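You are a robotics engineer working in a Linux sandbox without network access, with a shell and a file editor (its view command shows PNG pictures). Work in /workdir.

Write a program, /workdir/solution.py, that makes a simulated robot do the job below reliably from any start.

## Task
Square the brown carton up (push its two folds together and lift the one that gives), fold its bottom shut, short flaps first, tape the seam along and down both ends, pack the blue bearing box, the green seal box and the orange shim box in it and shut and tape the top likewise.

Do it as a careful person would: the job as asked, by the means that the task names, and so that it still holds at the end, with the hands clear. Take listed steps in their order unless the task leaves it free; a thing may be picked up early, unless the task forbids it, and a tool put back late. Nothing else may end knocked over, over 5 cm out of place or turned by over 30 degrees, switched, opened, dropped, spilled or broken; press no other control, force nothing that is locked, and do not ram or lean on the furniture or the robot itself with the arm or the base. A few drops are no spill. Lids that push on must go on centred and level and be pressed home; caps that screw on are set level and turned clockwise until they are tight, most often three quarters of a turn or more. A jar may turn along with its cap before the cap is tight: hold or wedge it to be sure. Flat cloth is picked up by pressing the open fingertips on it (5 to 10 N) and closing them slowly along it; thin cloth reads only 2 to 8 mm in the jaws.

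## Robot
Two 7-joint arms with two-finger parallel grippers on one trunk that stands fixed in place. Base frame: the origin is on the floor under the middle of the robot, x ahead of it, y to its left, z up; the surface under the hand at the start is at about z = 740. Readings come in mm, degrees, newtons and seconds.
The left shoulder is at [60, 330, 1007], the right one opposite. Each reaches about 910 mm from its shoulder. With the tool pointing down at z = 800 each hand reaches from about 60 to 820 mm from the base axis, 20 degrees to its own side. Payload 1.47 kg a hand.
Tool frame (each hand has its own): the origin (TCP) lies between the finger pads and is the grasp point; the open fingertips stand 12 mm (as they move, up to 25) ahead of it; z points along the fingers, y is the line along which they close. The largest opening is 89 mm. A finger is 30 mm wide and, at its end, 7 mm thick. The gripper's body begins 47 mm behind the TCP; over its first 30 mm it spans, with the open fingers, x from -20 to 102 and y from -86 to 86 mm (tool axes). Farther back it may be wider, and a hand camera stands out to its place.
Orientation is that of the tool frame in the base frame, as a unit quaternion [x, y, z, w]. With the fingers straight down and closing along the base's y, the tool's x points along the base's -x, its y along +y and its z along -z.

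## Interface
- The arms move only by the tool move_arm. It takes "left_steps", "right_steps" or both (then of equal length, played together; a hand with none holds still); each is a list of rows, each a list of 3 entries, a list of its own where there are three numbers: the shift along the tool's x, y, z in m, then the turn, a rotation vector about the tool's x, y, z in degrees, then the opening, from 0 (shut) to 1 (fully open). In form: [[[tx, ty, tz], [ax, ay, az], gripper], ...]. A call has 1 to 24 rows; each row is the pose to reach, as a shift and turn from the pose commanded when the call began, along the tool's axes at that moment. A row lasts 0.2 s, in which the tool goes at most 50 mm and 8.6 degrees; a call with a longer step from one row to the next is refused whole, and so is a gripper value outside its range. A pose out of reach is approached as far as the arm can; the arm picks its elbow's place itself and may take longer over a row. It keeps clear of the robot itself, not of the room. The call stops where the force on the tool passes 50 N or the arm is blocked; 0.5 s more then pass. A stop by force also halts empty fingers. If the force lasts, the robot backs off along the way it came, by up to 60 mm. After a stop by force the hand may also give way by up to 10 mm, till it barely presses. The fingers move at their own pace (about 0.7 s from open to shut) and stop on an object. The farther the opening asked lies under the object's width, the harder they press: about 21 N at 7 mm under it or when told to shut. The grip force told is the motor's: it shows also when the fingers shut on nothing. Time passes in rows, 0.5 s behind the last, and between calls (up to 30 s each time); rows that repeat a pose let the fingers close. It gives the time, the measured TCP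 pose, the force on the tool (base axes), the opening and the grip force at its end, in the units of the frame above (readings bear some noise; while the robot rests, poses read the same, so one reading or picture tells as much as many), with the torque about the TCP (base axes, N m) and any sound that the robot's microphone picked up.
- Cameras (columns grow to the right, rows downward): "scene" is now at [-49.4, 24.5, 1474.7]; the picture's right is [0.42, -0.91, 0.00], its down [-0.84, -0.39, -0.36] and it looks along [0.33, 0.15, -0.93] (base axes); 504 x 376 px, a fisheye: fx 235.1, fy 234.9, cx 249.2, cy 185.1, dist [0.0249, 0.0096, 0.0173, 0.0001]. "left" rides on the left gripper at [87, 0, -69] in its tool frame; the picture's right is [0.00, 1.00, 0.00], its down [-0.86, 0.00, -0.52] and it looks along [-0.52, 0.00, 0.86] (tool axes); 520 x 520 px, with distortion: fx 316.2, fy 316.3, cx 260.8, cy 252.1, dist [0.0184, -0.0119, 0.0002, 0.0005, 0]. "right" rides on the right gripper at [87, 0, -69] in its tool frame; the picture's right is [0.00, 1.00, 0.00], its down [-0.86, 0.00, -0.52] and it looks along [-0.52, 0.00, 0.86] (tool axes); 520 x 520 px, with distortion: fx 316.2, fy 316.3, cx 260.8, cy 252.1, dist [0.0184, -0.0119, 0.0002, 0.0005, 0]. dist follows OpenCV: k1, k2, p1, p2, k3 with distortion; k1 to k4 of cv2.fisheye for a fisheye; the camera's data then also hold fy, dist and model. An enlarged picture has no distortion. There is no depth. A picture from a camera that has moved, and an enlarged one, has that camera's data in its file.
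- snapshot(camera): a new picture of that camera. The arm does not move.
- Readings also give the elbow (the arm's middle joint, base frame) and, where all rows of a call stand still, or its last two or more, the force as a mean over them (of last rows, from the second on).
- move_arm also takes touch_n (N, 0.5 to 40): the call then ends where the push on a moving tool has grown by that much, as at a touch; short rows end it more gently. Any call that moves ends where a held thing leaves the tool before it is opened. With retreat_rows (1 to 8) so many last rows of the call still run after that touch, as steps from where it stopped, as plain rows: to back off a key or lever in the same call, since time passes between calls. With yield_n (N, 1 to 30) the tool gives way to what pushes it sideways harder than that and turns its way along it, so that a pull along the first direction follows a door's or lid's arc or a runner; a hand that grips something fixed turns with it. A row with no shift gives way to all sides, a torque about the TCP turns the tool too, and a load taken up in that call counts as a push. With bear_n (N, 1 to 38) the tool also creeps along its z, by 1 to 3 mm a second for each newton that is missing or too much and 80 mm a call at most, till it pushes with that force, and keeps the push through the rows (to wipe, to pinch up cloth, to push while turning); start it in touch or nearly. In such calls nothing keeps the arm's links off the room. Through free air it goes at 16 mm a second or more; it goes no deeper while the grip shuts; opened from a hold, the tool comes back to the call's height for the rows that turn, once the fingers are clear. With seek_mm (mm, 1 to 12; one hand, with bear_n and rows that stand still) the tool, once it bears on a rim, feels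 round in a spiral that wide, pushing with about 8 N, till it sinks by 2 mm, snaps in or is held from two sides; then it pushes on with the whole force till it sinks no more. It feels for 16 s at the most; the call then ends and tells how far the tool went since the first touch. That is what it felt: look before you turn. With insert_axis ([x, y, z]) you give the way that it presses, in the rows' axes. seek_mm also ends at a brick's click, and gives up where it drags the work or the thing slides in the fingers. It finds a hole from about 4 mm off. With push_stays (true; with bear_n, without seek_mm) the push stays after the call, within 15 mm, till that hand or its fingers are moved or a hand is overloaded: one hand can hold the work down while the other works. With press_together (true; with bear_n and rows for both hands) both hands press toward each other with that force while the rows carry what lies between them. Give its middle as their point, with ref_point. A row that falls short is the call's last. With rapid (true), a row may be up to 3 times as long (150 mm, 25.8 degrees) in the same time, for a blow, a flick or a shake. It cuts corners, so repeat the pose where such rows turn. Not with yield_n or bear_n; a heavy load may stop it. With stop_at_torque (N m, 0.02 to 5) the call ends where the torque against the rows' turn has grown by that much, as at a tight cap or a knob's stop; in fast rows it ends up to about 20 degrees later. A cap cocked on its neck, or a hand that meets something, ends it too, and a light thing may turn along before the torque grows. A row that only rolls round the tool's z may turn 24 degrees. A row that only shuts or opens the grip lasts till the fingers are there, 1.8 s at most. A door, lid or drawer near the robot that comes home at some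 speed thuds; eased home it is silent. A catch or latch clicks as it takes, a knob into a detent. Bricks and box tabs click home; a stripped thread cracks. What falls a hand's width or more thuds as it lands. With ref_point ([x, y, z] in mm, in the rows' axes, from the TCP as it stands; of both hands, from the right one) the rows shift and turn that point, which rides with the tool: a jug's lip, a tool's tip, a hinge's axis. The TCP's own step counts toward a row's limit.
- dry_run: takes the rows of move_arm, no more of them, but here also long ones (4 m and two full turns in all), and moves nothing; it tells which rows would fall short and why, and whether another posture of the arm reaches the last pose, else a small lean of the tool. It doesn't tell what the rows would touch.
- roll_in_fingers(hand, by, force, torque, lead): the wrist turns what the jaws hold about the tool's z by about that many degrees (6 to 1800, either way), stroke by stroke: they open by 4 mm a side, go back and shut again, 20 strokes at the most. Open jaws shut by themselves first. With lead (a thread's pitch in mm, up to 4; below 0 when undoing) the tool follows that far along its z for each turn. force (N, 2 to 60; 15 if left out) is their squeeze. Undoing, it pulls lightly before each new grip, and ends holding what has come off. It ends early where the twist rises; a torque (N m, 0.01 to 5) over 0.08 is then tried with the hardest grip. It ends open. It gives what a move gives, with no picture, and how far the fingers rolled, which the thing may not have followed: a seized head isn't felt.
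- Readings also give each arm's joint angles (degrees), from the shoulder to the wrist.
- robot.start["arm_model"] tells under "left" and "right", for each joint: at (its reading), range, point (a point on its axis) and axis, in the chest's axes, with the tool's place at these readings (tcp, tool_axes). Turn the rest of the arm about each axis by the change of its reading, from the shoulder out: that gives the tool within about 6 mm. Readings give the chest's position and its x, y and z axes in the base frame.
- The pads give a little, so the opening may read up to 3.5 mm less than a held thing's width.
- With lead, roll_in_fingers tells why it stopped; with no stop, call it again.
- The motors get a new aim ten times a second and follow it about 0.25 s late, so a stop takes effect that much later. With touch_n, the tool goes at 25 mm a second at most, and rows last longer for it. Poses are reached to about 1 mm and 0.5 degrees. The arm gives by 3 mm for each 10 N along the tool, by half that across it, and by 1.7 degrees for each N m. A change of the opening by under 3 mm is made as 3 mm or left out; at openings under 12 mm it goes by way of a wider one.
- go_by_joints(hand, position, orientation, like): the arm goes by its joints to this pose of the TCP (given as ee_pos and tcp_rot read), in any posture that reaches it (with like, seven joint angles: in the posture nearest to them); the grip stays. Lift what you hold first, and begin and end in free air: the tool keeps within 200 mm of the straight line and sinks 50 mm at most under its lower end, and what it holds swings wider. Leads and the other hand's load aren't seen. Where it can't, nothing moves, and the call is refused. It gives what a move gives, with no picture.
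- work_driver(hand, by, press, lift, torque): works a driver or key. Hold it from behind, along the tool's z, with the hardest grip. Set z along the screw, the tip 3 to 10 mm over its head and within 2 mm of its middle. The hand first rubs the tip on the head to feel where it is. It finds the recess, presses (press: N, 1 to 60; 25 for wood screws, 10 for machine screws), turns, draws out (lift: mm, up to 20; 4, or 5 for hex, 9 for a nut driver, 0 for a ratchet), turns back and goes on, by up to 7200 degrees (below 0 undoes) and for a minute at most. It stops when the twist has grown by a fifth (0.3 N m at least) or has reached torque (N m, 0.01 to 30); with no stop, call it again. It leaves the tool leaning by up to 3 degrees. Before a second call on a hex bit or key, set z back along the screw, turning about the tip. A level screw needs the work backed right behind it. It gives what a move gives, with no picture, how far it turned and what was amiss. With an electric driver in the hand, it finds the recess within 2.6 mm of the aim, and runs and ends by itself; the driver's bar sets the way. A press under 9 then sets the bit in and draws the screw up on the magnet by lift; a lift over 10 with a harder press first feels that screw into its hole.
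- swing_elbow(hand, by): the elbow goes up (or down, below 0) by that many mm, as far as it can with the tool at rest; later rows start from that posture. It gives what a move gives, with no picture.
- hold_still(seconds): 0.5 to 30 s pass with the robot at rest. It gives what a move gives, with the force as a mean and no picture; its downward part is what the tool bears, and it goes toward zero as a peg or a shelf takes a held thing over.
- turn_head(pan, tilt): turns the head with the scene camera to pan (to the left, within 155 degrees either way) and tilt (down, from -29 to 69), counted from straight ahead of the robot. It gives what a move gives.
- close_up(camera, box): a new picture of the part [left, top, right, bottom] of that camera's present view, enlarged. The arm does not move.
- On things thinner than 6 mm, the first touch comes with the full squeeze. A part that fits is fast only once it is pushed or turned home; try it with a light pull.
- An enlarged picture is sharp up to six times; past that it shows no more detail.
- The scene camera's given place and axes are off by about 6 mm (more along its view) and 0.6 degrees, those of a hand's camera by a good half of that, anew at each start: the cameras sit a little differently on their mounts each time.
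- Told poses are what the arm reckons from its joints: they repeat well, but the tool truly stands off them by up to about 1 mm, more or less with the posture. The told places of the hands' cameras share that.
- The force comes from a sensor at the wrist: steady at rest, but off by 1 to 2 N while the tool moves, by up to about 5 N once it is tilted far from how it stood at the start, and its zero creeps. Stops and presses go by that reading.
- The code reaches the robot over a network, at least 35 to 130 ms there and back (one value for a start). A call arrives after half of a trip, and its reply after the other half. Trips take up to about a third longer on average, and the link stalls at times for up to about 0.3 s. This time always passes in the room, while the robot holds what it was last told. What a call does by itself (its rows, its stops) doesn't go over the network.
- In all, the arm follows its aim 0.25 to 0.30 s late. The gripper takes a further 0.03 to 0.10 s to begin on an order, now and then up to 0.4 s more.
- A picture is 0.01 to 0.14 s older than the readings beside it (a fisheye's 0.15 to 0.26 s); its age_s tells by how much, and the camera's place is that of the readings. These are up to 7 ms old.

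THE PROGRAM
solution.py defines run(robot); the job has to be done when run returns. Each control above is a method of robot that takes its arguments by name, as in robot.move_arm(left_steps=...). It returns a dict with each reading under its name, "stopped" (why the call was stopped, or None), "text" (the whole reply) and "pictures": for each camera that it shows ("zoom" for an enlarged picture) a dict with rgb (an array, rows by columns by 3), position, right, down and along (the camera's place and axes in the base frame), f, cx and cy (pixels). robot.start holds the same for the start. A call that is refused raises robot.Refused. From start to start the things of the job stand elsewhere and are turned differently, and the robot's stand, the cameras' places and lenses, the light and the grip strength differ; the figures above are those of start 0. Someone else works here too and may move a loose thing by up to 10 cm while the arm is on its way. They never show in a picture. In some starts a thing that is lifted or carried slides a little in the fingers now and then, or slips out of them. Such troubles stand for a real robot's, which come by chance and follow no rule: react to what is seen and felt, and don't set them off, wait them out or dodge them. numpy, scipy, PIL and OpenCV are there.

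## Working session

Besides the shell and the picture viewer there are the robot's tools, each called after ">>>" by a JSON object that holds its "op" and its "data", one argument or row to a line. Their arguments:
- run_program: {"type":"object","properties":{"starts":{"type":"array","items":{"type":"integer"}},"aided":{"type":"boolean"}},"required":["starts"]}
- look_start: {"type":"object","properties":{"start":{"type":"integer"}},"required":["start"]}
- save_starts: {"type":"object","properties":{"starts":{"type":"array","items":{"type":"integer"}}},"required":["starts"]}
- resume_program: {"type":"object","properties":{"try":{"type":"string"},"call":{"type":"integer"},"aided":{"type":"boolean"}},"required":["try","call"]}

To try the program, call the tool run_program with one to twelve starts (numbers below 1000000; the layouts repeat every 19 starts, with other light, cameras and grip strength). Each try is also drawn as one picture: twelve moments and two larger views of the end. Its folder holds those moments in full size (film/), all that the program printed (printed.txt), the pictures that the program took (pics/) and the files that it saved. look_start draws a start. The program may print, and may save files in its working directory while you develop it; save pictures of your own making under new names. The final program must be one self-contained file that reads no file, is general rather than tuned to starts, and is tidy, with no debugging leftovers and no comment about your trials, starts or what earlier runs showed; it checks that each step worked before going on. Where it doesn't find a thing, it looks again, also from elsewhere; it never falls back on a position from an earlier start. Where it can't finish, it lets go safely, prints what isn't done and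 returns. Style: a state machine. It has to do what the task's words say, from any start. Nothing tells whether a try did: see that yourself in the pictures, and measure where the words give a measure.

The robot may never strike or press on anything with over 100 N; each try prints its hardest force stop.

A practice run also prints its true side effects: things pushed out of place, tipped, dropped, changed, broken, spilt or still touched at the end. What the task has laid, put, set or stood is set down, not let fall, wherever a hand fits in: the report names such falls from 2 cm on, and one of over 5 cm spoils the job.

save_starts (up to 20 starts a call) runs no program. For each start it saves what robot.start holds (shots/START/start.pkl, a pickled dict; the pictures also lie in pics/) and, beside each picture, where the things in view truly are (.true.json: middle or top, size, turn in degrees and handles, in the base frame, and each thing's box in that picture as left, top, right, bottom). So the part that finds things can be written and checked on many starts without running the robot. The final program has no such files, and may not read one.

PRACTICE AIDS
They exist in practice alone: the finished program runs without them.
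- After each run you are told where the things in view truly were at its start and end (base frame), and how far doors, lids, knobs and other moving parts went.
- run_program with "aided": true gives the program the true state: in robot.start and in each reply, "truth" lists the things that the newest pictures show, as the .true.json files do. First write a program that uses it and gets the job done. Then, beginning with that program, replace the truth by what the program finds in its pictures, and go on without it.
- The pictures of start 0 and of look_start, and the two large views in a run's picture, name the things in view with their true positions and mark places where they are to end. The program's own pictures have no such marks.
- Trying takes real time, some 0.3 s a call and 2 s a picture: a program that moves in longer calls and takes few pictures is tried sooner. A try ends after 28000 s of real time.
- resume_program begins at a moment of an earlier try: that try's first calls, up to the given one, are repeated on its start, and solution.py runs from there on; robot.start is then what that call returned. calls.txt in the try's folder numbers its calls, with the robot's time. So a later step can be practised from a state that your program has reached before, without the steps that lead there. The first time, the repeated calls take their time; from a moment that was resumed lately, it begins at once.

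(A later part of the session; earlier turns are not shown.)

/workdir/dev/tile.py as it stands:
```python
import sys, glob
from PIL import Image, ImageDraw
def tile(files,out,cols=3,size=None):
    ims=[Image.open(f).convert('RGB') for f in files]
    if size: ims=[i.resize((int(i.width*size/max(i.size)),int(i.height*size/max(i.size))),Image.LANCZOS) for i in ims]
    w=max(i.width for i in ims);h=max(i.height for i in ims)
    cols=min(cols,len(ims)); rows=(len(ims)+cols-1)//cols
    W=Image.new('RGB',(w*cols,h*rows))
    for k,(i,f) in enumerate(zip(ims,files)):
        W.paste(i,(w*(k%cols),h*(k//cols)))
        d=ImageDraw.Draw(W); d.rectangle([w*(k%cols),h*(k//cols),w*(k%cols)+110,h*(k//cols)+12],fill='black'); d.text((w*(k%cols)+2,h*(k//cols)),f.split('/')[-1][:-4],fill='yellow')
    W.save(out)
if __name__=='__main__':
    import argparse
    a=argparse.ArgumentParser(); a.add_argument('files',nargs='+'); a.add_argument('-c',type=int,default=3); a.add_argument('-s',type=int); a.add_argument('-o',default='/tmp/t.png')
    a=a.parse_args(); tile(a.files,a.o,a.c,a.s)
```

View /tmp/t.png

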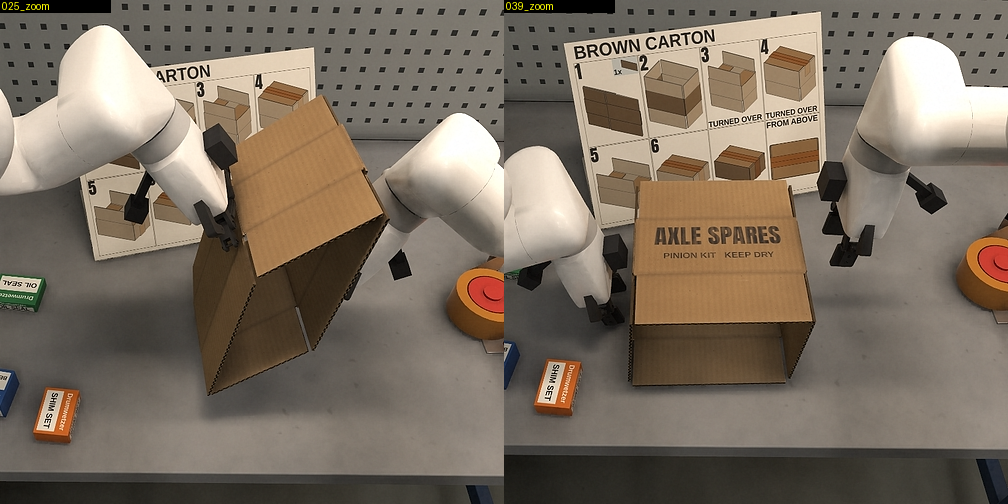

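```bash
cd /workdir; ls; ls dev runs; cat dev/mk.sh dev/last.sh; cat dev/lib0.py dev/kin.py dev/cam.py
```

```text
__pycache__
dev
pics
runs
shots
solution.py
start0
dev:
cam.py
e1.py
e2.py
e3.py
kin.py
last.sh
lib0.py
lib1.py
mk.sh
model.py
sq.py
t.py
tile.py

runs:
002_start0
003_start0
004_start14
005_start14
006_start14
007_start14
008_start14
009_start14
010_start14
011_start14
012_start14
#!/bin/bash
cd /workdir/dev; cat "$@" > /workdir/solution.py; python3 -m py_compile /workdir/solution.py
#!/bin/bash
d=$(ls -d /workdir/runs/* | tail -1); echo $d; cut -c1-${1:-230} $d/printed.txt
f=$(ls $d/pics/*.png | grep -v 000_ | grep -v _scene | grep -E "${3:-png}"); [ -n "$f" ] && python3 /workdir/dev/tile.py $f -c ${2:-3}
import numpy as np, json, time, math
import cv2
from PIL import Image
from scipy.spatial.transform import Rotation as Rot, Slerp
np.set_printoptions(precision=2, suppress=True, linewidth=160)
def unit(v):
    v=np.asarray(v,float); return v/np.linalg.norm(v)
def frame(z, x=None, y=None):
    z=unit(z)
    if x is not None:
        x=np.asarray(x,float); x=unit(x-z*(x@z)); y=np.cross(z,x)
    else:
        y=np.asarray(y,float); y=unit(y-z*(y@z)); x=np.cross(y,z)
    return np.column_stack([x,y,z])
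def rot(axis,deg):
    return Rot.from_rotvec(unit(axis)*np.radians(deg)).as_matrix()
def ang(Ra,Rb):
    return np.degrees(Rot.from_matrix(Ra.T@Rb).magnitude())
UP=np.array([0,0,1.]); DOWN=frame([0,0,-1],x=[-1,0,0])
class Bot:
    def __init__(s,robot):
        s.robot=robot; s.r=robot.start; s.P={}; s.R={}; s.G={}; s.n=0; s.quiet=False
        for h in('left','right'):
            s.sync(h); s.G[h]=min(1,s.r[h+'_width']/88.9)
    def meas(s,h):
        return np.array(s.r[h+'_ee_pos'],float), Rot.from_quat(s.r[h+'_tcp_rot']).as_matrix()
    def sync(s,h):
        s.P[h],s.R[h]=s.meas(h)
    def call(s,name,**k):
        r=getattr(s.robot,name)(**k); s.n+=1
        if 'left_ee_pos' in r: s.r=r
        s.last=r
        return r
    def joints(s,h,p,R,like=None):
        k=dict(hand=h,position=[float(v) for v in p],orientation=Rot.from_matrix(R).as_quat().tolist())
        if like is not None: k['like']=[float(v) for v in like]
        r=s.call('go_by_joints',**k); s.P[h]=np.array(p,float); s.R[h]=R
        if r['stopped']: s.sync(h)
        s.rep('joints',[h]); return r
    def rep(s,tag,hs):
        r=s.r
        if s.quiet and not r['stopped']: return
        for h in hs:
            p,R=s.meas(h)
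            print(f"[{s.n}] t={r['clock']} {tag} {h} p={p} e={np.round(p-s.P[h],1)} a={ang(R,s.R[h]):.1f} F={r[h+'_wrist_force']} w={r[h+'_width']}"+(f" M={r[h+'_moment']} gf={r[h+'_gripper_force']} q={np.round(r[h+'_joint angles']).astype(int).tolist()}" if tag=='joints' or tag.endswith('!') else '')+' '+(r['stopped'] or '').split(';')[0].replace('the force on the tool changed by as much as was asked','touch').replace('stopped in ',''))
    def move(s,tag='move',step=40,astep=7,hold=0,**kw):
        """left/right = list of (p,R,g) waypoints (None keeps)"""
        paths={h:kw.pop(h) for h in('left','right') if h in kw}
        cur={h:(s.P[h],s.R[h],s.G[h]) for h in paths}
        n=max(len(v) for v in paths.values())
        rows={h:[] for h in paths}
        for i in range(n):
            nxt={}
            for h,v in paths.items():
                w=v[min(i,len(v)-1)]
                w=tuple(w)+(None,)*(3-len(w))
                nxt[h]=tuple(cur[h][j] if w[j] is None else (np.array(w[j],float) if j<2 else w[j]) for j in range(3))
            k=max(max(1,math.ceil(np.linalg.norm(nxt[h][0]-cur[h][0])/step),math.ceil(ang(cur[h][1],nxt[h][1])/astep)) for h in paths)
            for h in paths:
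                rv=Rot.from_matrix(cur[h][1].T@nxt[h][1]).as_rotvec()
                for j in range(1,k+1):
                    t=j/k
                    rows[h].append((cur[h][0]*(1-t)+nxt[h][0]*t,cur[h][1]@Rot.from_rotvec(rv*t).as_matrix(),nxt[h][2]))
            cur=nxt
        for h in paths: rows[h]+= [rows[h][-1]]*hold
        N=len(rows[next(iter(rows))]); nc=math.ceil(N/24); per=math.ceil(N/nc)
        for a in range(0,N,per):
            args={}
            for h in paths:
                args[h+'_steps']=[[(s.R[h].T@(p-s.P[h])/1000).tolist(),Rot.from_matrix(s.R[h].T@R).as_rotvec(degrees=True).tolist(),float(g)] for p,R,g in rows[h][a:a+per]]
            r=s.call('move_arm',**args,**kw)
            for h in paths:
                s.P[h],s.R[h],s.G[h]=rows[h][a:a+per][-1]
            s.rep(tag,list(paths))
            extra=[l for l in r['text'].split('\n') if not l.startswith(('left_','right_','chest','head','clock','left joints','right joints','hardest press','stops so far','stopped'))]
            if extra: print('     ',' | '.join(extra)[:400])
            if r['stopped'] or 'bear_n' in kw or 'yield_n' in kw:
                for h in paths: s.sync(h)
            if r['stopped']: break
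        return r
    def snap(s,cam,name=None,box=None):
        r=s.call('snapshot',camera=cam) if box is None else s.call('close_up',camera=cam,box=box)
        pic=r['pictures']['zoom' if box is not None else cam]
        if name: Image.fromarray(pic['rgb']).save(name+'.png')
        return pic
    def truth(s,r=None):
        r=r or s.last
        return {t['name'].replace('brown carton','c'):t for t in r.get('truth',[])}
CAMP=np.array([87,0,-69.]); CAMA=unit([-0.5175,0,0.8557])
def cam_pose(target,direction,dist,right):
    """tool pose whose hand camera looks at target along direction"""
    d=unit(direction); y=np.asarray(right,float); y=unit(y-d*(y@d))
    C=np.column_stack([np.cross(y,d),y,d])
    Ct=np.column_stack([np.cross([0,1,0],CAMA),[0,1,0],CAMA])
    R=C@Ct.T
    return np.asarray(target,float)-d*dist-R@CAMP,R
class Kin:
    def __init__(s,start,h):
        m=start['arm_model'][h]
        C=np.array(start['chest axes'],float).T; c=np.array(start['chest position'],float)
        s.at=np.array(m['at'],float); s.lim=np.array(m['range'],float)
        s.pt=np.array(m['point'],float)@C.T+c; s.ax=np.array([unit(a) for a in m['axis']])@C.T
        s.p0=C@np.array(m['tcp'],float)+c; s.R0=Rot.from_matrix(C@np.array(m['tool_axes'],float).T).as_matrix()
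        s.K=[np.array([[0,-a[2],a[1]],[a[2],0,-a[0]],[-a[1],a[0],0]]) for a in s.ax]
        s.K2=[k@k for k in s.K]
    def fk(s,q):
        R=np.eye(3); t=np.zeros(3); pts=np.zeros((7,3)); axs=np.zeros((7,3))
        for i,d in enumerate(np.radians(np.asarray(q)-s.at)):
            pts[i]=R@s.pt[i]+t; axs[i]=R@s.ax[i]
            Ri=np.eye(3)+math.sin(d)*s.K[i]+(1-math.cos(d))*s.K2[i]
            R=R@Ri; t=pts[i]-R@s.pt[i]
        return R@s.p0+t,R@s.R0,pts,axs
    def ik(s,p,R,q,pref=None,iters=60,gain=0.3):
        q=np.array(q,float)
        for it in range(iters):
            pc,Rc,pts,axs=s.fk(q)
            e=np.r_[(p-pc)/200,Rot.from_matrix(R@Rc.T).as_rotvec()]
            J=np.vstack([np.cross(axs,pc-pts).T/200,axs.T])
            Ji=J.T@np.linalg.inv(J@J.T+1e-3*np.eye(6))
            dq=Ji@e
            if pref is not None and it<iters-8:
                dq+=(np.eye(7)-Ji@J)@np.radians(pref-q)*gain
            n=np.abs(dq).max()
            if n>0.4: dq*=0.4/n
            q=np.clip(q+np.degrees(dq),s.lim[:,0],s.lim[:,1])
            if n<2e-4: break
        pc,Rc,pts,axs=s.fk(q)
        return q,np.linalg.norm(p-pc)+3*ang(R,Rc)
    def margin(s,q):
        return np.minimum(q-s.lim[:,0],s.lim[:,1]-q).min()
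def ray(pic,uv):
    uv=np.asarray(uv,float).reshape(-1,2)
    K=np.array([[pic['f'],0,pic['cx']],[0,pic.get('fy',pic['f']),pic['cy']],[0,0,1]])
    if pic.get('model')=='fisheye': n=cv2.fisheye.undistortPoints(uv[:,None],K,np.array(pic['dist'],float))[:,0]
    elif pic.get('model'): n=cv2.undistortPoints(uv[:,None],K,np.array(pic['dist'],float))[:,0]
    else: n=(uv-K[:2,2])/[K[0,0],K[1,1]]
    return n[:,:1]*np.array(pic['right'])+n[:,1:]*np.array(pic['down'])+np.array(pic['along'])
def on_plane(pic,uv,z):
    d=ray(pic,uv); o=np.array(pic['position'],float)
    return o+d*((z-o[2])/d[:,2:])
def project(pic,P):
    P=np.asarray(P,float).reshape(-1,3)-np.array(pic['position'])
    c=P@np.column_stack([pic['right'],pic['down'],pic['along']])
    n=c[:,:2]/np.maximum(c[:,2:],1e-3)
    r=np.linalg.norm(n,axis=1,keepdims=True)+1e-9
    if pic.get('model')=='fisheye':
        k=pic['dist']; t=np.arctan(r); n=n/r*t*(1+k[0]*t**2+k[1]*t**4+k[2]*t**6+k[3]*t**8)
    elif pic.get('model'):
        k=pic['dist']; r2=np.minimum(r*r,2.5); x,y=n[:,:1],n[:,1:]
        n=n*(1+k[0]*r2+k[1]*r2*r2)+np.hstack([2*k[2]*x*y+k[3]*(r2+2*x*x),k[2]*(r2+2*y*y)+2*k[3]*x*y])
    return n*[pic['f'],pic.get('fy',pic['f'])]+[pic['cx'],pic['cy']]
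def load_pic(path):
    p=json.load(open(path[:-4]+'.json')); p['rgb']=np.array(Image.open(path).convert('RGB')); return p
def topview(pic,z,x0=150,x1=1150,y0=-800,y1=800,s=2.0):
    xs=np.arange(x1,x0,-s); ys=np.arange(y1,y0,-s)
    X,Y=np.meshgrid(xs,ys,indexing='ij')
    uv=project(pic,np.c_[X.ravel(),Y.ravel(),np.full(X.size,z)]).astype(np.float32)
    return cv2.remap(pic['rgb'],uv[:,0].reshape(X.shape),uv[:,1].reshape(X.shape),cv2.INTER_LINEAR)
def gridview(pic,o,a,bb,ra,rb,s=0.5,name=None,step=20):
    A=np.arange(ra[0],ra[1],s); B=np.arange(rb[0],rb[1],s)
    X,Y=np.meshgrid(A,B)
    uv=project(pic,o+X.reshape(-1,1)*a+Y.reshape(-1,1)*bb).astype(np.float32)
    im=cv2.remap(pic['rgb'],uv[:,0].reshape(X.shape),uv[:,1].reshape(X.shape),cv2.INTER_CUBIC)
    ov=im.copy()
    for x in range(-400,400,step):
        if ra[0]<=x<ra[1]: cv2.line(ov,(int((x-ra[0])/s),0),(int((x-ra[0])/s),2000),(0,255,255) if x else (255,0,0),1); cv2.putText(im,str(x),(int((x-ra[0])/s)-8,10),0,0.3,(255,255,0)); cv2.putText(ov,str(x),(int((x-ra[0])/s)-8,10),0,0.3,(255,255,0))
        if rb[0]<=x<rb[1]: cv2.line(ov,(0,int((x-rb[0])/s)),(2000,int((x-rb[0])/s)),(0,255,255) if x else (255,0,0),1); cv2.putText(im,str(x),(0,int((x-rb[0])/s)),0,0.3,(255,255,0)); cv2.putText(ov,str(x),(0,int((x-rb[0])/s)),0,0.3,(255,255,0))
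    im=cv2.addWeighted(im,0.75,ov,0.25,0)
    if name: Image.fromarray(im).save(name+'.png')
    return im
```

```bash
cd /workdir; cat dev/lib1.py dev/sq.py dev/e2.py; wc dev/model.py; ls start0/pics; cat shots/14/pics/*scene*.true.json | head -c 4000
```

```text
TZ=740.
def hdir(deg): return np.array([math.cos(math.radians(deg)),math.sin(math.radians(deg)),0])
def natural(h,p,R):
    w=p-R[:,2]*200; sy=330 if h=='left' else -330
    a=math.degrees(math.atan2(w[1]-sy,w[0]-60))
    return np.array([-a if h=='left' else a,10,0,100,0,70,0.])
def posture(k,h,poses,q0=None,verbose=False):
    best=None
    p,R=poses[0]
    for d3 in(0,-25,25,-55,55):
      for q5 in (0,-90,90):
        for q7 in(-120,0,120):
            q=natural(h,p,R); q[2]=d3; q[0]-=d3*0.7; q[4]=q5; q[6]=q7
            q,e=k.ik(p,R,q)
            if e>1: continue
            qs=[q]; m=k.margin(q)
            for pp,RR in poses[1:]:
                q2,e=k.ik(pp,RR,qs[-1]); qs.append(q2); m=min(m,k.margin(q2))
                if e>1: m=-99;break
            if m<0: continue
            el=min(k.fk(x)[2][3][2] for x in qs)
            wy=max(k.fk(x)[2][3][1] for x in qs) if h=='left' else 0
            cost=-min(m,15)*4-(el-1000)*0.15+max(0,wy-320)*3+abs(q[4])*0.2+abs(q[2])*0.3+(40 if q[5]<0 else 0)+(0 if q0 is None else np.abs(q-q0).max()*0.1)
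            if best is None or cost<best[0]: best=(cost,q,m,el)
    if verbose: print('posture',best)
    return None if best is None else best[1]
class Dev(Bot):
    def __init__(s,robot):
        super().__init__(robot)
        import pickle
        s.K={h:Kin(robot.start if 'arm_model' in robot.start else MODEL,h) for h in('left','right')}
    def goto(s,h,p,R,then=()):
        q=posture(s.K[h],h,[(np.array(p,float),R)]+list(then),np.array(s.r[h+'_joint angles']))
        return s.joints(h,p,R,q)
    def state(s,snap=False,tag=''):
        if snap: s.snap('scene')
        t=s.truth()
        out=[]
        for n,v in sorted(t.items()):
            if 'now' in v: out.append(f"{''.join(w[0] for w in n.split()[1:]) if 'wall' in n else n.split()[1][0]+n.split()[2][0].upper()}={v['now']:.0f}")
        c=t.get('c'); i=t.get('c inside')
        print('  S',tag,' '.join(o for o in out if not o.endswith(('=0','=-0')) and not o.startswith(('bw','rw'))), c and ([int(x) for x in c['centre']],c['yaw'],c['tilt']))
        return t

    def look(s,h,target,direction,dist,right,half=43):
        p,R=cam_pose(target,direction,dist,right)
        s.move(**{h:[(s.P[h]+UP*max(0,960-s.P[h][2]),)]})
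        s.goto(h,p+UP*100,R,[(p,R)])
        s.move(**{h:[(p,R)]})
        pic=s.snap(h); c=project(pic,target)[0]
        return s.snap(h,box=[int(c[0]-half),int(c[1]-half),int(c[0]+half),int(c[1]+half)])
def lean(d,deg): return d*math.sin(math.radians(deg))-UP*math.cos(math.radians(deg))
def sind(a): return math.sin(math.radians(a))
def cosd(a): return math.cos(math.radians(a))
TIP=24
def tip(t,R,g=None): return (t-R[:,2]*TIP,R,g)
def tipz(g): return 24.3-54.4+math.sqrt(55**2-(g*44.45-8.2)**2)
def corner(c,R,g,side=-1): return (c-R[:,2]*tipz(g)-R[:,0]*15*side,R,g)
def square(b,c,u,tops=(130,),verbose=True):
    v=np.cross(UP,u); G=0.55
    P=c+u*110+UP*3
    def pose(th,al,sq,drop=0):
        be=th-al
        A=P+220*(-u*cosd(al)+UP*sind(al)); B=P+150*(u*cosd(be)+UP*sind(be))
        ll=max(6,be-55); lr=max(6,al-55)
        RL=frame(lean(u,ll),x=-u); RR=frame(lean(-u,lr),x=u)
        k=np.interp(th,[20,70],[0,1])
        nl=-u*sind(be)+UP*cosd(be); nr=u*sind(be)-UP*cosd(be); w=u*cosd(be)+UP*sind(be)
        cl=A+(1-k)*(-UP*0.9)+k*(-u*3-UP*3); cr=B+(1-k)*UP*0.0+k*(u*3-UP*6)
        return corner(cl+u*sq,RL,G),corner(cr-u*sq,RR,G)
    l,r=pose(2,0,-8)
    b.goto('left',l[0]+UP*120,l[1],[l[:2],pose(170,85,0)[0][:2]])
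    b.goto('right',r[0]+UP*120,r[1],[r[:2],pose(170,85,0)[1][:2]])
    b.move(left=[(l[0]+UP*15,None,G)],right=[(r[0]+UP*15,None,G)])
    b.move(left=[l],right=[r],step=4)
    b.state(True)
    def go(seq,**k):
        ps=[pose(*s) for s in seq]
        b.move(left=[p[0] for p in ps],right=[p[1] for p in ps],**k)
    def say(*a):
        if verbose: print(*a,b.r['left_wrist_force'],b.r['right_wrist_force'],end=''); b.state()
    say('down')
    go([(2,0,11)],step=3,hold=2); say('sq')
    go([(5,0,11),(8,0,11),(12,0,11),(16,0,11),(20,0,9)],step=5); say(20)
    go([(25,0,6),(30,0,4),(35,0,3),(40,0,2)],step=7); say(40)
    if b.truth()['c left wall']['now']<20: return
    AL=lambda th:np.interp(th,[40,90,130,176],[0,25,50,86])
    cur=40
    for top in tops:
        for th in list(range(cur+15,top,15))+[top]:
            go([(th-7,AL(th-7),2),(th,AL(th),2)],step=12,astep=4,hold=3 if verbose else 0); say(th)
        b.snap('scene',box=[180,90,360,260])
        AL=lambda th:np.interp(th,[100,130,176],[0,40,86])
        for th in range(top-15,39,-15):
            go([(th+7,AL(th+7),2),(th,AL(th),2)],step=12,astep=4,hold=3 if verbose else 0); say(th)
            cur=th
            if abs(b.r['right_wrist_force'][1])<0.3 and th<100: break
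def run(robot):
    b=Dev(robot); b.quiet=True
    b.call('turn_head',pan=0,tilt=50)
    square(b,np.array([520,-17,TZ]),hdir(-88),(175,))
    b.move(left=[(b.P['left']+[0,40,0],)],right=[(b.P['right']-[0,40,0],)],step=8)
    b.call('hold_still',seconds=5); b.state()
    b.snap('scene',box=[180,110,360,260])
   1  197 1588 dev/model.py
000_left.json
000_left.png
000_right.json
000_right.png
000_scene.json
000_scene.png
{"time_s": 0.0, "things": [{"name": "brown carton", "centre": [520.0, -17.0, 742.0], "size": [220.0, 96.0, 4.0], "yaw": -88.0, "tilt": 0, "foot_top_z": [740.0, 743.0]}, {"name": "blue bearing box", "centre": [411.0, 273.0, 758.0], "size": [56.0, 56.0, 36.0], "yaw": 81.0, "tilt": 0, "foot_top_z": [740.0, 776.0], "box": [264, 151, 286, 174]}, {"name": "brown carton inside", "top": [478.0, -19.0, 818.0], "size": [208.0, 138.0], "yaw": -88.0}, {"name": "green seal box", "centre": [598.0, 271.0, 750.0], "size": [75.0, 58.0, 20.0], "yaw": 84.0, "tilt": 0, "foot_top_z": [740.0, 760.0], "box": [289, 125, 311, 146]}, {"name": "orange shim box", "centre": [378.0, 175.0, 752.0], "size": [70.0, 48.0, 24.0], "yaw": 175.0, "tilt": 0, "foot_top_z": [740.0, 764.0], "box": [280, 172, 303, 195]}, {"name": "brown carton back wall", "centre": [526.0, -167.0, 751.0], "moves": "turns", "axis": [-1.0, -0.04, 0.0], "pivot": [530.0, -277.0, 749.0], "now": 178.0, "shut_open": [90.0, 0.0], "box": [354, 182, 410, 235]}, {"name": "brown carton back top flap", "centre": [612.0, -164.0, 751.0], "handles": [[642.0, -162.0, 751.0]], "moves": "turns", "axis": [-0.04, 1.0, 0.0], "pivot": [574.0, -165.0, 751.0], "now": 0.0, "shut_open": [90.0, 0.0], "box": [365, 169, 413, 212]}, {"name": "brown carton back bottom flap", "centre": [440.0, -171.0, 751.0], "handles": [[411.0, -207.0, 751.0]], "moves":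 "turns", "axis": [0.04, -1.0, 0.0], "pivot": [478.0, -169.0, 751.0], "now": 0.0, "shut_open": [90.0, 0.0], "box": [347, 200, 403, 252]}, {"name": "brown carton front top flap", "centre": [606.0, -14.0, 742.0], "handles": [[636.0, -13.0, 742.0]], "moves": "turns", "axis": [0.04, -1.0, 0.0], "pivot": [568.0, -15.0, 742.0], "now": 0.0, "shut_open": [90.0, 0.0]}, {"name": "brown carton left wall", "centre": [518.0, 18.0, 748.0], "moves": "turns", "axis": [-1.0, -0.04, 0.0], "pivot": [521.0, -57.0, 749.0], "now": 2.0, "shut_open": [90.0, 0.0], "box": [322, 164, 365, 201]}, {"name": "brown carton front bottom flap", "centre": [433.0, -21.0, 742.0], "handles": [[402.0, 14.0, 742.0]], "moves": "turns", "axis": [-0.04, 1.0, 0.0], "pivot": [472.0, -19.0, 742.0], "now": 0.0, "shut_open": [90.0, 0.0], "box": [312, 194, 364, 229]}, {"name": "brown carton left top flap", "centre": [601.0, 21.0, 748.0], "handles": [[630.0, 22.0, 748.0]], "moves": "turns", "axis": [-0.04, 1.0, -0.03], "pivot": [562.0, 20.0, 748.0], "now": 0.0, "shut_open": [90.0, 0.0], "box": [333, 152, 370, 182]}, {"name": "brown carton left bottom flap", "centre": [436.0, 14.0, 748.0], "handles": [[407.0, -11.0, 749.0]], "moves": "turns", "axis": [0.04, -1.0, 0.03], "pivot": [474.0, 16.0, 748.0], "now": 0.0, "shut_open": [90.0, 0.0], "box": [314, 180, 356, 216]}, {"name": "carton leaflet", "centre": [822.0, -24.0, 873.0], "size": [420.0, 193.0, 265.0], "yaw": -75.0, "tilt": 0, "foot_top_z": [740.0, 1005.0], "box": [326, 69, 452, 176]}, {"name": "red tape gun", "centre": [534.0, -492.0, 769.0], "size": [307.0, 125.0, 58.0], "yaw": 1.0, "tilt": 0, "foot_top_z": [740.0, 798.0], "handles": [[441.0, -512.0, 769.0]], "box": [428, 221, 469, 290]}]}
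```

View /workdir/start0/pics/000_scene.png

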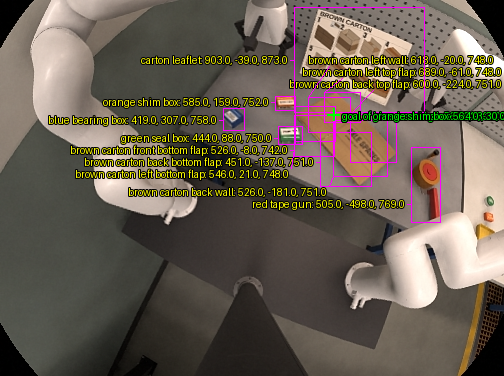

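```bash
cd /workdir; ls runs/*/ | head -80; ls runs/012_start14/* ; ls pics | head; nproc
```

```text
runs/002_start0/:
calls.txt
film
film.png
pics
printed.txt
solution.py

runs/003_start0/:
calls.txt
film
film.png
pics
printed.txt
solution.py

runs/004_start14/:
calls.txt
film
film.png
pics
printed.txt
solution.py

runs/005_start14/:
calls.txt
film
film.png
pics
printed.txt
solution.py

runs/006_start14/:
calls.txt
film
film.png
pics
printed.txt
solution.py

runs/007_start14/:
calls.txt
film
film.png
pics
printed.txt
solution.py

runs/008_start14/:
calls.txt
film
film.png
pics
printed.txt
solution.py

runs/009_start14/:
calls.txt
film
film.png
g_gun.png
g_nose.png
g_xz0.png
g_yz0.5.png
g_yz0.png
g_yz1.png
pics
printed.txt
solution.py

runs/010_start14/:
calls.txt
film
film.png
pics
printed.txt
solution.py

runs/011_start14/:
calls.txt
runs/012_start14/calls.txt
runs/012_start14/film.png
runs/012_start14/printed.txt
runs/012_start14/solution.py

runs/012_start14/film:
00_0s.png
01_8s.png
02_13s.png
03_16s.png
04_21s.png
05_28s.png
06_40s.png
07_47s.png
08_55s.png
09_61s.png
10_66s.png
11_66s.png

runs/012_start14/pics:
000_left.json
000_left.png
000_right.json
000_right.png
000_scene.json
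000_scene.png
008_scene.json
008_scene.png
025_zoom.json
025_zoom.png
039_zoom.json
039_zoom.png
2
```

```bash
cd /workdir; for d in runs/002* runs/003* runs/004* runs/009*; do echo $d; ls $d/pics/*.png | tr '\n' ' '; echo; done; cat dev/tile.py; cat runs/012_start14/printed.txt | cut -c1-200
```

```text
runs/002_start0
runs/002_start0/pics/000_left.png runs/002_start0/pics/000_right.png runs/002_start0/pics/000_scene.png runs/002_start0/pics/003_scene.png runs/002_start0/pics/004_zoom.png runs/002_start0/pics/005_right.png runs/002_start0/pics/006_zoom.png 
runs/003_start0
runs/003_start0/pics/000_left.png runs/003_start0/pics/000_right.png runs/003_start0/pics/000_scene.png runs/003_start0/pics/003_right.png runs/003_start0/pics/005_zoom.png runs/003_start0/pics/008_zoom.png runs/003_start0/pics/010_zoom.png runs/003_start0/pics/011_zoom.png runs/003_start0/pics/012_zoom.png 
runs/004_start14
runs/004_start14/pics/000_left.png runs/004_start14/pics/000_right.png runs/004_start14/pics/000_scene.png runs/004_start14/pics/010_zoom.png runs/004_start14/pics/022_zoom.png runs/004_start14/pics/023_left.png runs/004_start14/pics/024_right.png 
runs/009_start14
runs/009_start14/pics/000_left.png runs/009_start14/pics/000_right.png runs/009_start14/pics/000_scene.png runs/009_start14/pics/002_scene.png runs/009_start14/pics/007_zoom.png runs/009_start14/pics/009_zoom.png runs/009_start14/pics/012_zoom.png runs/009_start14/pics/015_zoom.png runs/009_start14/pics/022_right.png runs/009_start14/pics/023_zoom.png runs/009_start14/pics/028_right.png runs/009_start14/pics/029_zoom.png runs/009_start14/pics/034_right.png runs/009_start14/pics/035_zoom.png runs/009_start14/pics/040_right.png runs/009_start14/pics/041_zoom.png runs/009_start14/pics/046_right.png runs/009_start14/pics/047_zoom.png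 
import sys, glob
from PIL import Image, ImageDraw
def tile(files,out,cols=3,size=None):
    ims=[Image.open(f).convert('RGB') for f in files]
    if size: ims=[i.resize((int(i.width*size/max(i.size)),int(i.height*size/max(i.size))),Image.LANCZOS) for i in ims]
    w=max(i.width for i in ims);h=max(i.height for i in ims)
    cols=min(cols,len(ims)); rows=(len(ims)+cols-1)//cols
    W=Image.new('RGB',(w*cols,h*rows))
    for k,(i,f) in enumerate(zip(ims,files)):
        W.paste(i,(w*(k%cols),h*(k//cols)))
        d=ImageDraw.Draw(W); d.rectangle([w*(k%cols),h*(k//cols),w*(k%cols)+110,h*(k//cols)+12],fill='black'); d.text((w*(k%cols)+2,h*(k//cols)),f.split('/')[-1][:-4],fill='yellow')
    W.save(out)
if __name__=='__main__':
    import argparse
    a=argparse.ArgumentParser(); a.add_argument('files',nargs='+'); a.add_argument('-c',type=int,default=3); a.add_argument('-s',type=int); a.add_argument('-o',default='/tmp/t.png')
    a=a.parse_args(); tile(a.files,a.o,a.c,a.s)
  S  lw=2 ([520, -17, 742], -88.0, 0)
down [-0.7, 0.5, 2.2] [0.2, -0.2, 0.4]  S  lw=2 ([520, -17, 742], -88.0, 0)
sq [-2.1, 16.3, 6.1] [-0.8, -14.5, 2.1]  S  lw=2 ([520, -17, 742], -88.0, 0)
20 [-1.7, 13.8, 5.5] [-0.2, -12.2, 2.0]  S  lw=20 ([520, -17, 742], -88.0, 0)
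40 [-0.1, 3.1, 4.0] [-0.1, -5.7, 1.9]  S  lw=39 ([520, -18, 742], -88.0, 0)
55 [0.1, 4.1, -1.2] [-0.7, -4.7, 2.1]  S  lw=52 ([519, -16, 754], -88.0, 7)
70 [0.5, 5.2, -0.4] [-1.4, -6.0, 4.7]  S  lw=66 ([519, -18, 768], -87.0, 14)
85 [-0.3, 5.4, 0.3] [-0.8, -5.2, 5.4]  S  lw=82 ([520, -23, 782], -88.0, 22)
100 [0.7, 4.0, 0.4] [-1.5, -4.8, 7.2]  S  lw=98 ([520, -31, 798], -88.0, 31)
115 [0.3, 3.0, 0.5] [-1.6, -3.7, 8.1]  S  lw=114 ([521, -42, 812], -87.0, 40)
130 [0.5, 2.9, 1.1] [-1.5, -3.0, 7.8]  S  lw=130 ([522, -55, 825], -87.0, 50)
145 [-1.2, 18.1, 3.8] [0.6, -21.1, 0.1]  S  lw=135 ([525, -62, 838], -89.0, 62)
160 [0.1, 29.1, 22.0] [-0.3, -29.3, -23.9]  S  lw=135 ([525, -50, 865], -150.0, 85)
175 [5.4, 31.2, 19.6] [-5.7, -31.3, -20.8]  S  fT=5 lw=135 ([512, -42, 903], 115.0, 102)
160 [6.0, 14.8, 3.8] [-6.1, -15.5, -5.7]  S  fT=5 lw=135 rT=-2 ([504, -26, 877], -128.0, 85)
145 [1.8, 9.0, 1.7] [-1.2, -9.4, -3.3]  S  fT=1 lw=135 rT=-2 ([511, -34, 839], -86.0, 63)
[22] t=48.5 move left p=[517.2  67.7 890.7] e=[ 0.2  0.1 -0.5] a=0.1 F=[-0.1, 1.2, -1.4] w=49.2 row 8 (left hand): the held thing left the tool
[22] t=48.5 move right p=[ 524.7 -145.3  907.8] e=[ 0.2 -0.1  0. ] a=0.1 F=[0.8, -0.9, -0.2] w=48.8 row 8 (left hand): the held thing left the tool
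130 [-0.1, 1.2, -1.4] [0.8, -0.9, -0.2]  S  fT=1 lw=131 rT=-1 ([513, -41, 812], -88.0, 40)
115 [-0.4, 0.2, -1.5] [0.3, -0.7, 0.3]  S  fT=1 lw=116 rT=-1 ([512, -25, 778], -88.0, 19)
100 [-15.4, 5.6, 44.8] [-0.1, 0.1, 0.3]  S  fT=1 lw=105 rT=-1 ([513, -26, 742], -88.0, 0)
85 [-6.1, -2.4, 26.7] [0.1, 0.3, -0.1]  S  fT=1 lw=92 rT=-1 ([513, -26, 742], -88.0, 0)
70 [-1.2, -6.2, 12.5] [0.5, 0.1, 0.4]  S  fT=1 lw=85 rT=-1 ([513, -27, 742], -88.0, 0)
[27] t=60.8 move left p=[517.6 114.6 766.4] e=[  2.2 -39.6   8.6] a=0.8 F=[-0.2, 0.2, -0.4] w=50.0 row 3 (left hand): the held thing left the tool
[27] t=60.8 move right p=[ 527.1 -205.9  898.7] e=[ 0.8 30.6 -0. ] a=0.1 F=[0.2, -0.3, 0.1] w=48.8 row 3 (left hand): the held thing left the tool
  S  fT=1 lw=85 rT=-1 ([513, -27, 742], -88.0, 0)
```

View /workdir/runs/009_start14/g_gun.png

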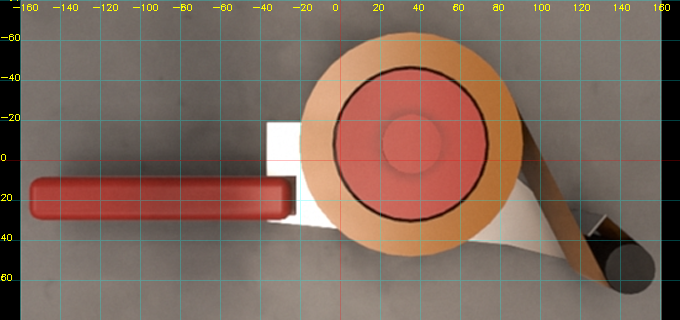

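View /workdir/runs/012_start14/film.png

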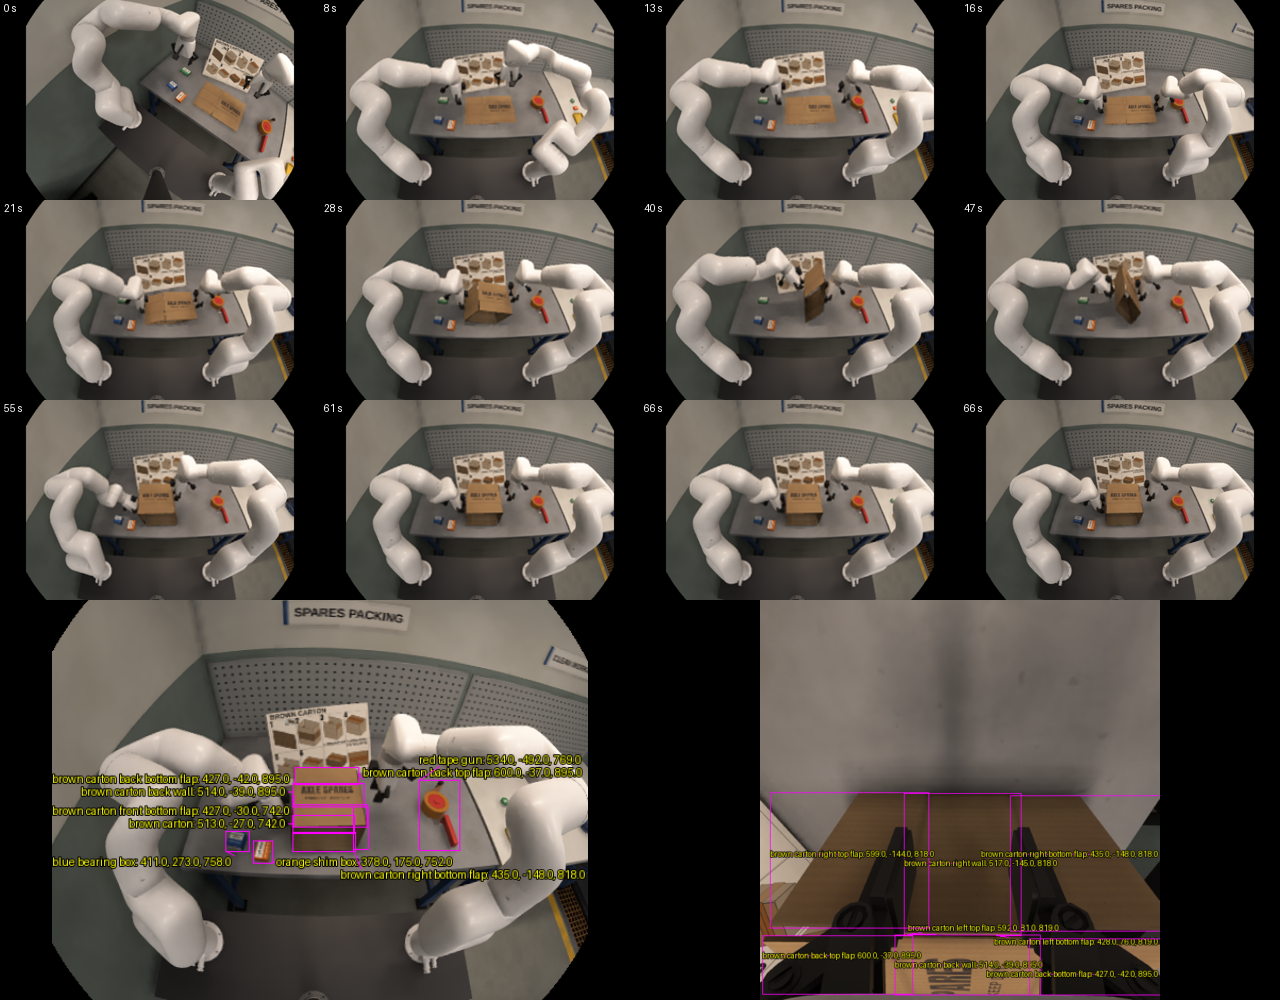

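```bash
cd /workdir; python3 dev/tile.py runs/002_start0/pics/006_zoom.png runs/003_start0/pics/005_zoom.png runs/003_start0/pics/010_zoom.png runs/003_start0/pics/011_zoom.png runs/003_start0/pics/012_zoom.png runs/009_start14/pics/007_zoom.png runs/009_start14/pics/009_zoom.png runs/009_start14/pics/012_zoom.png runs/009_start14/pics/015_zoom.png -c 3
```

```text
(no output)
```

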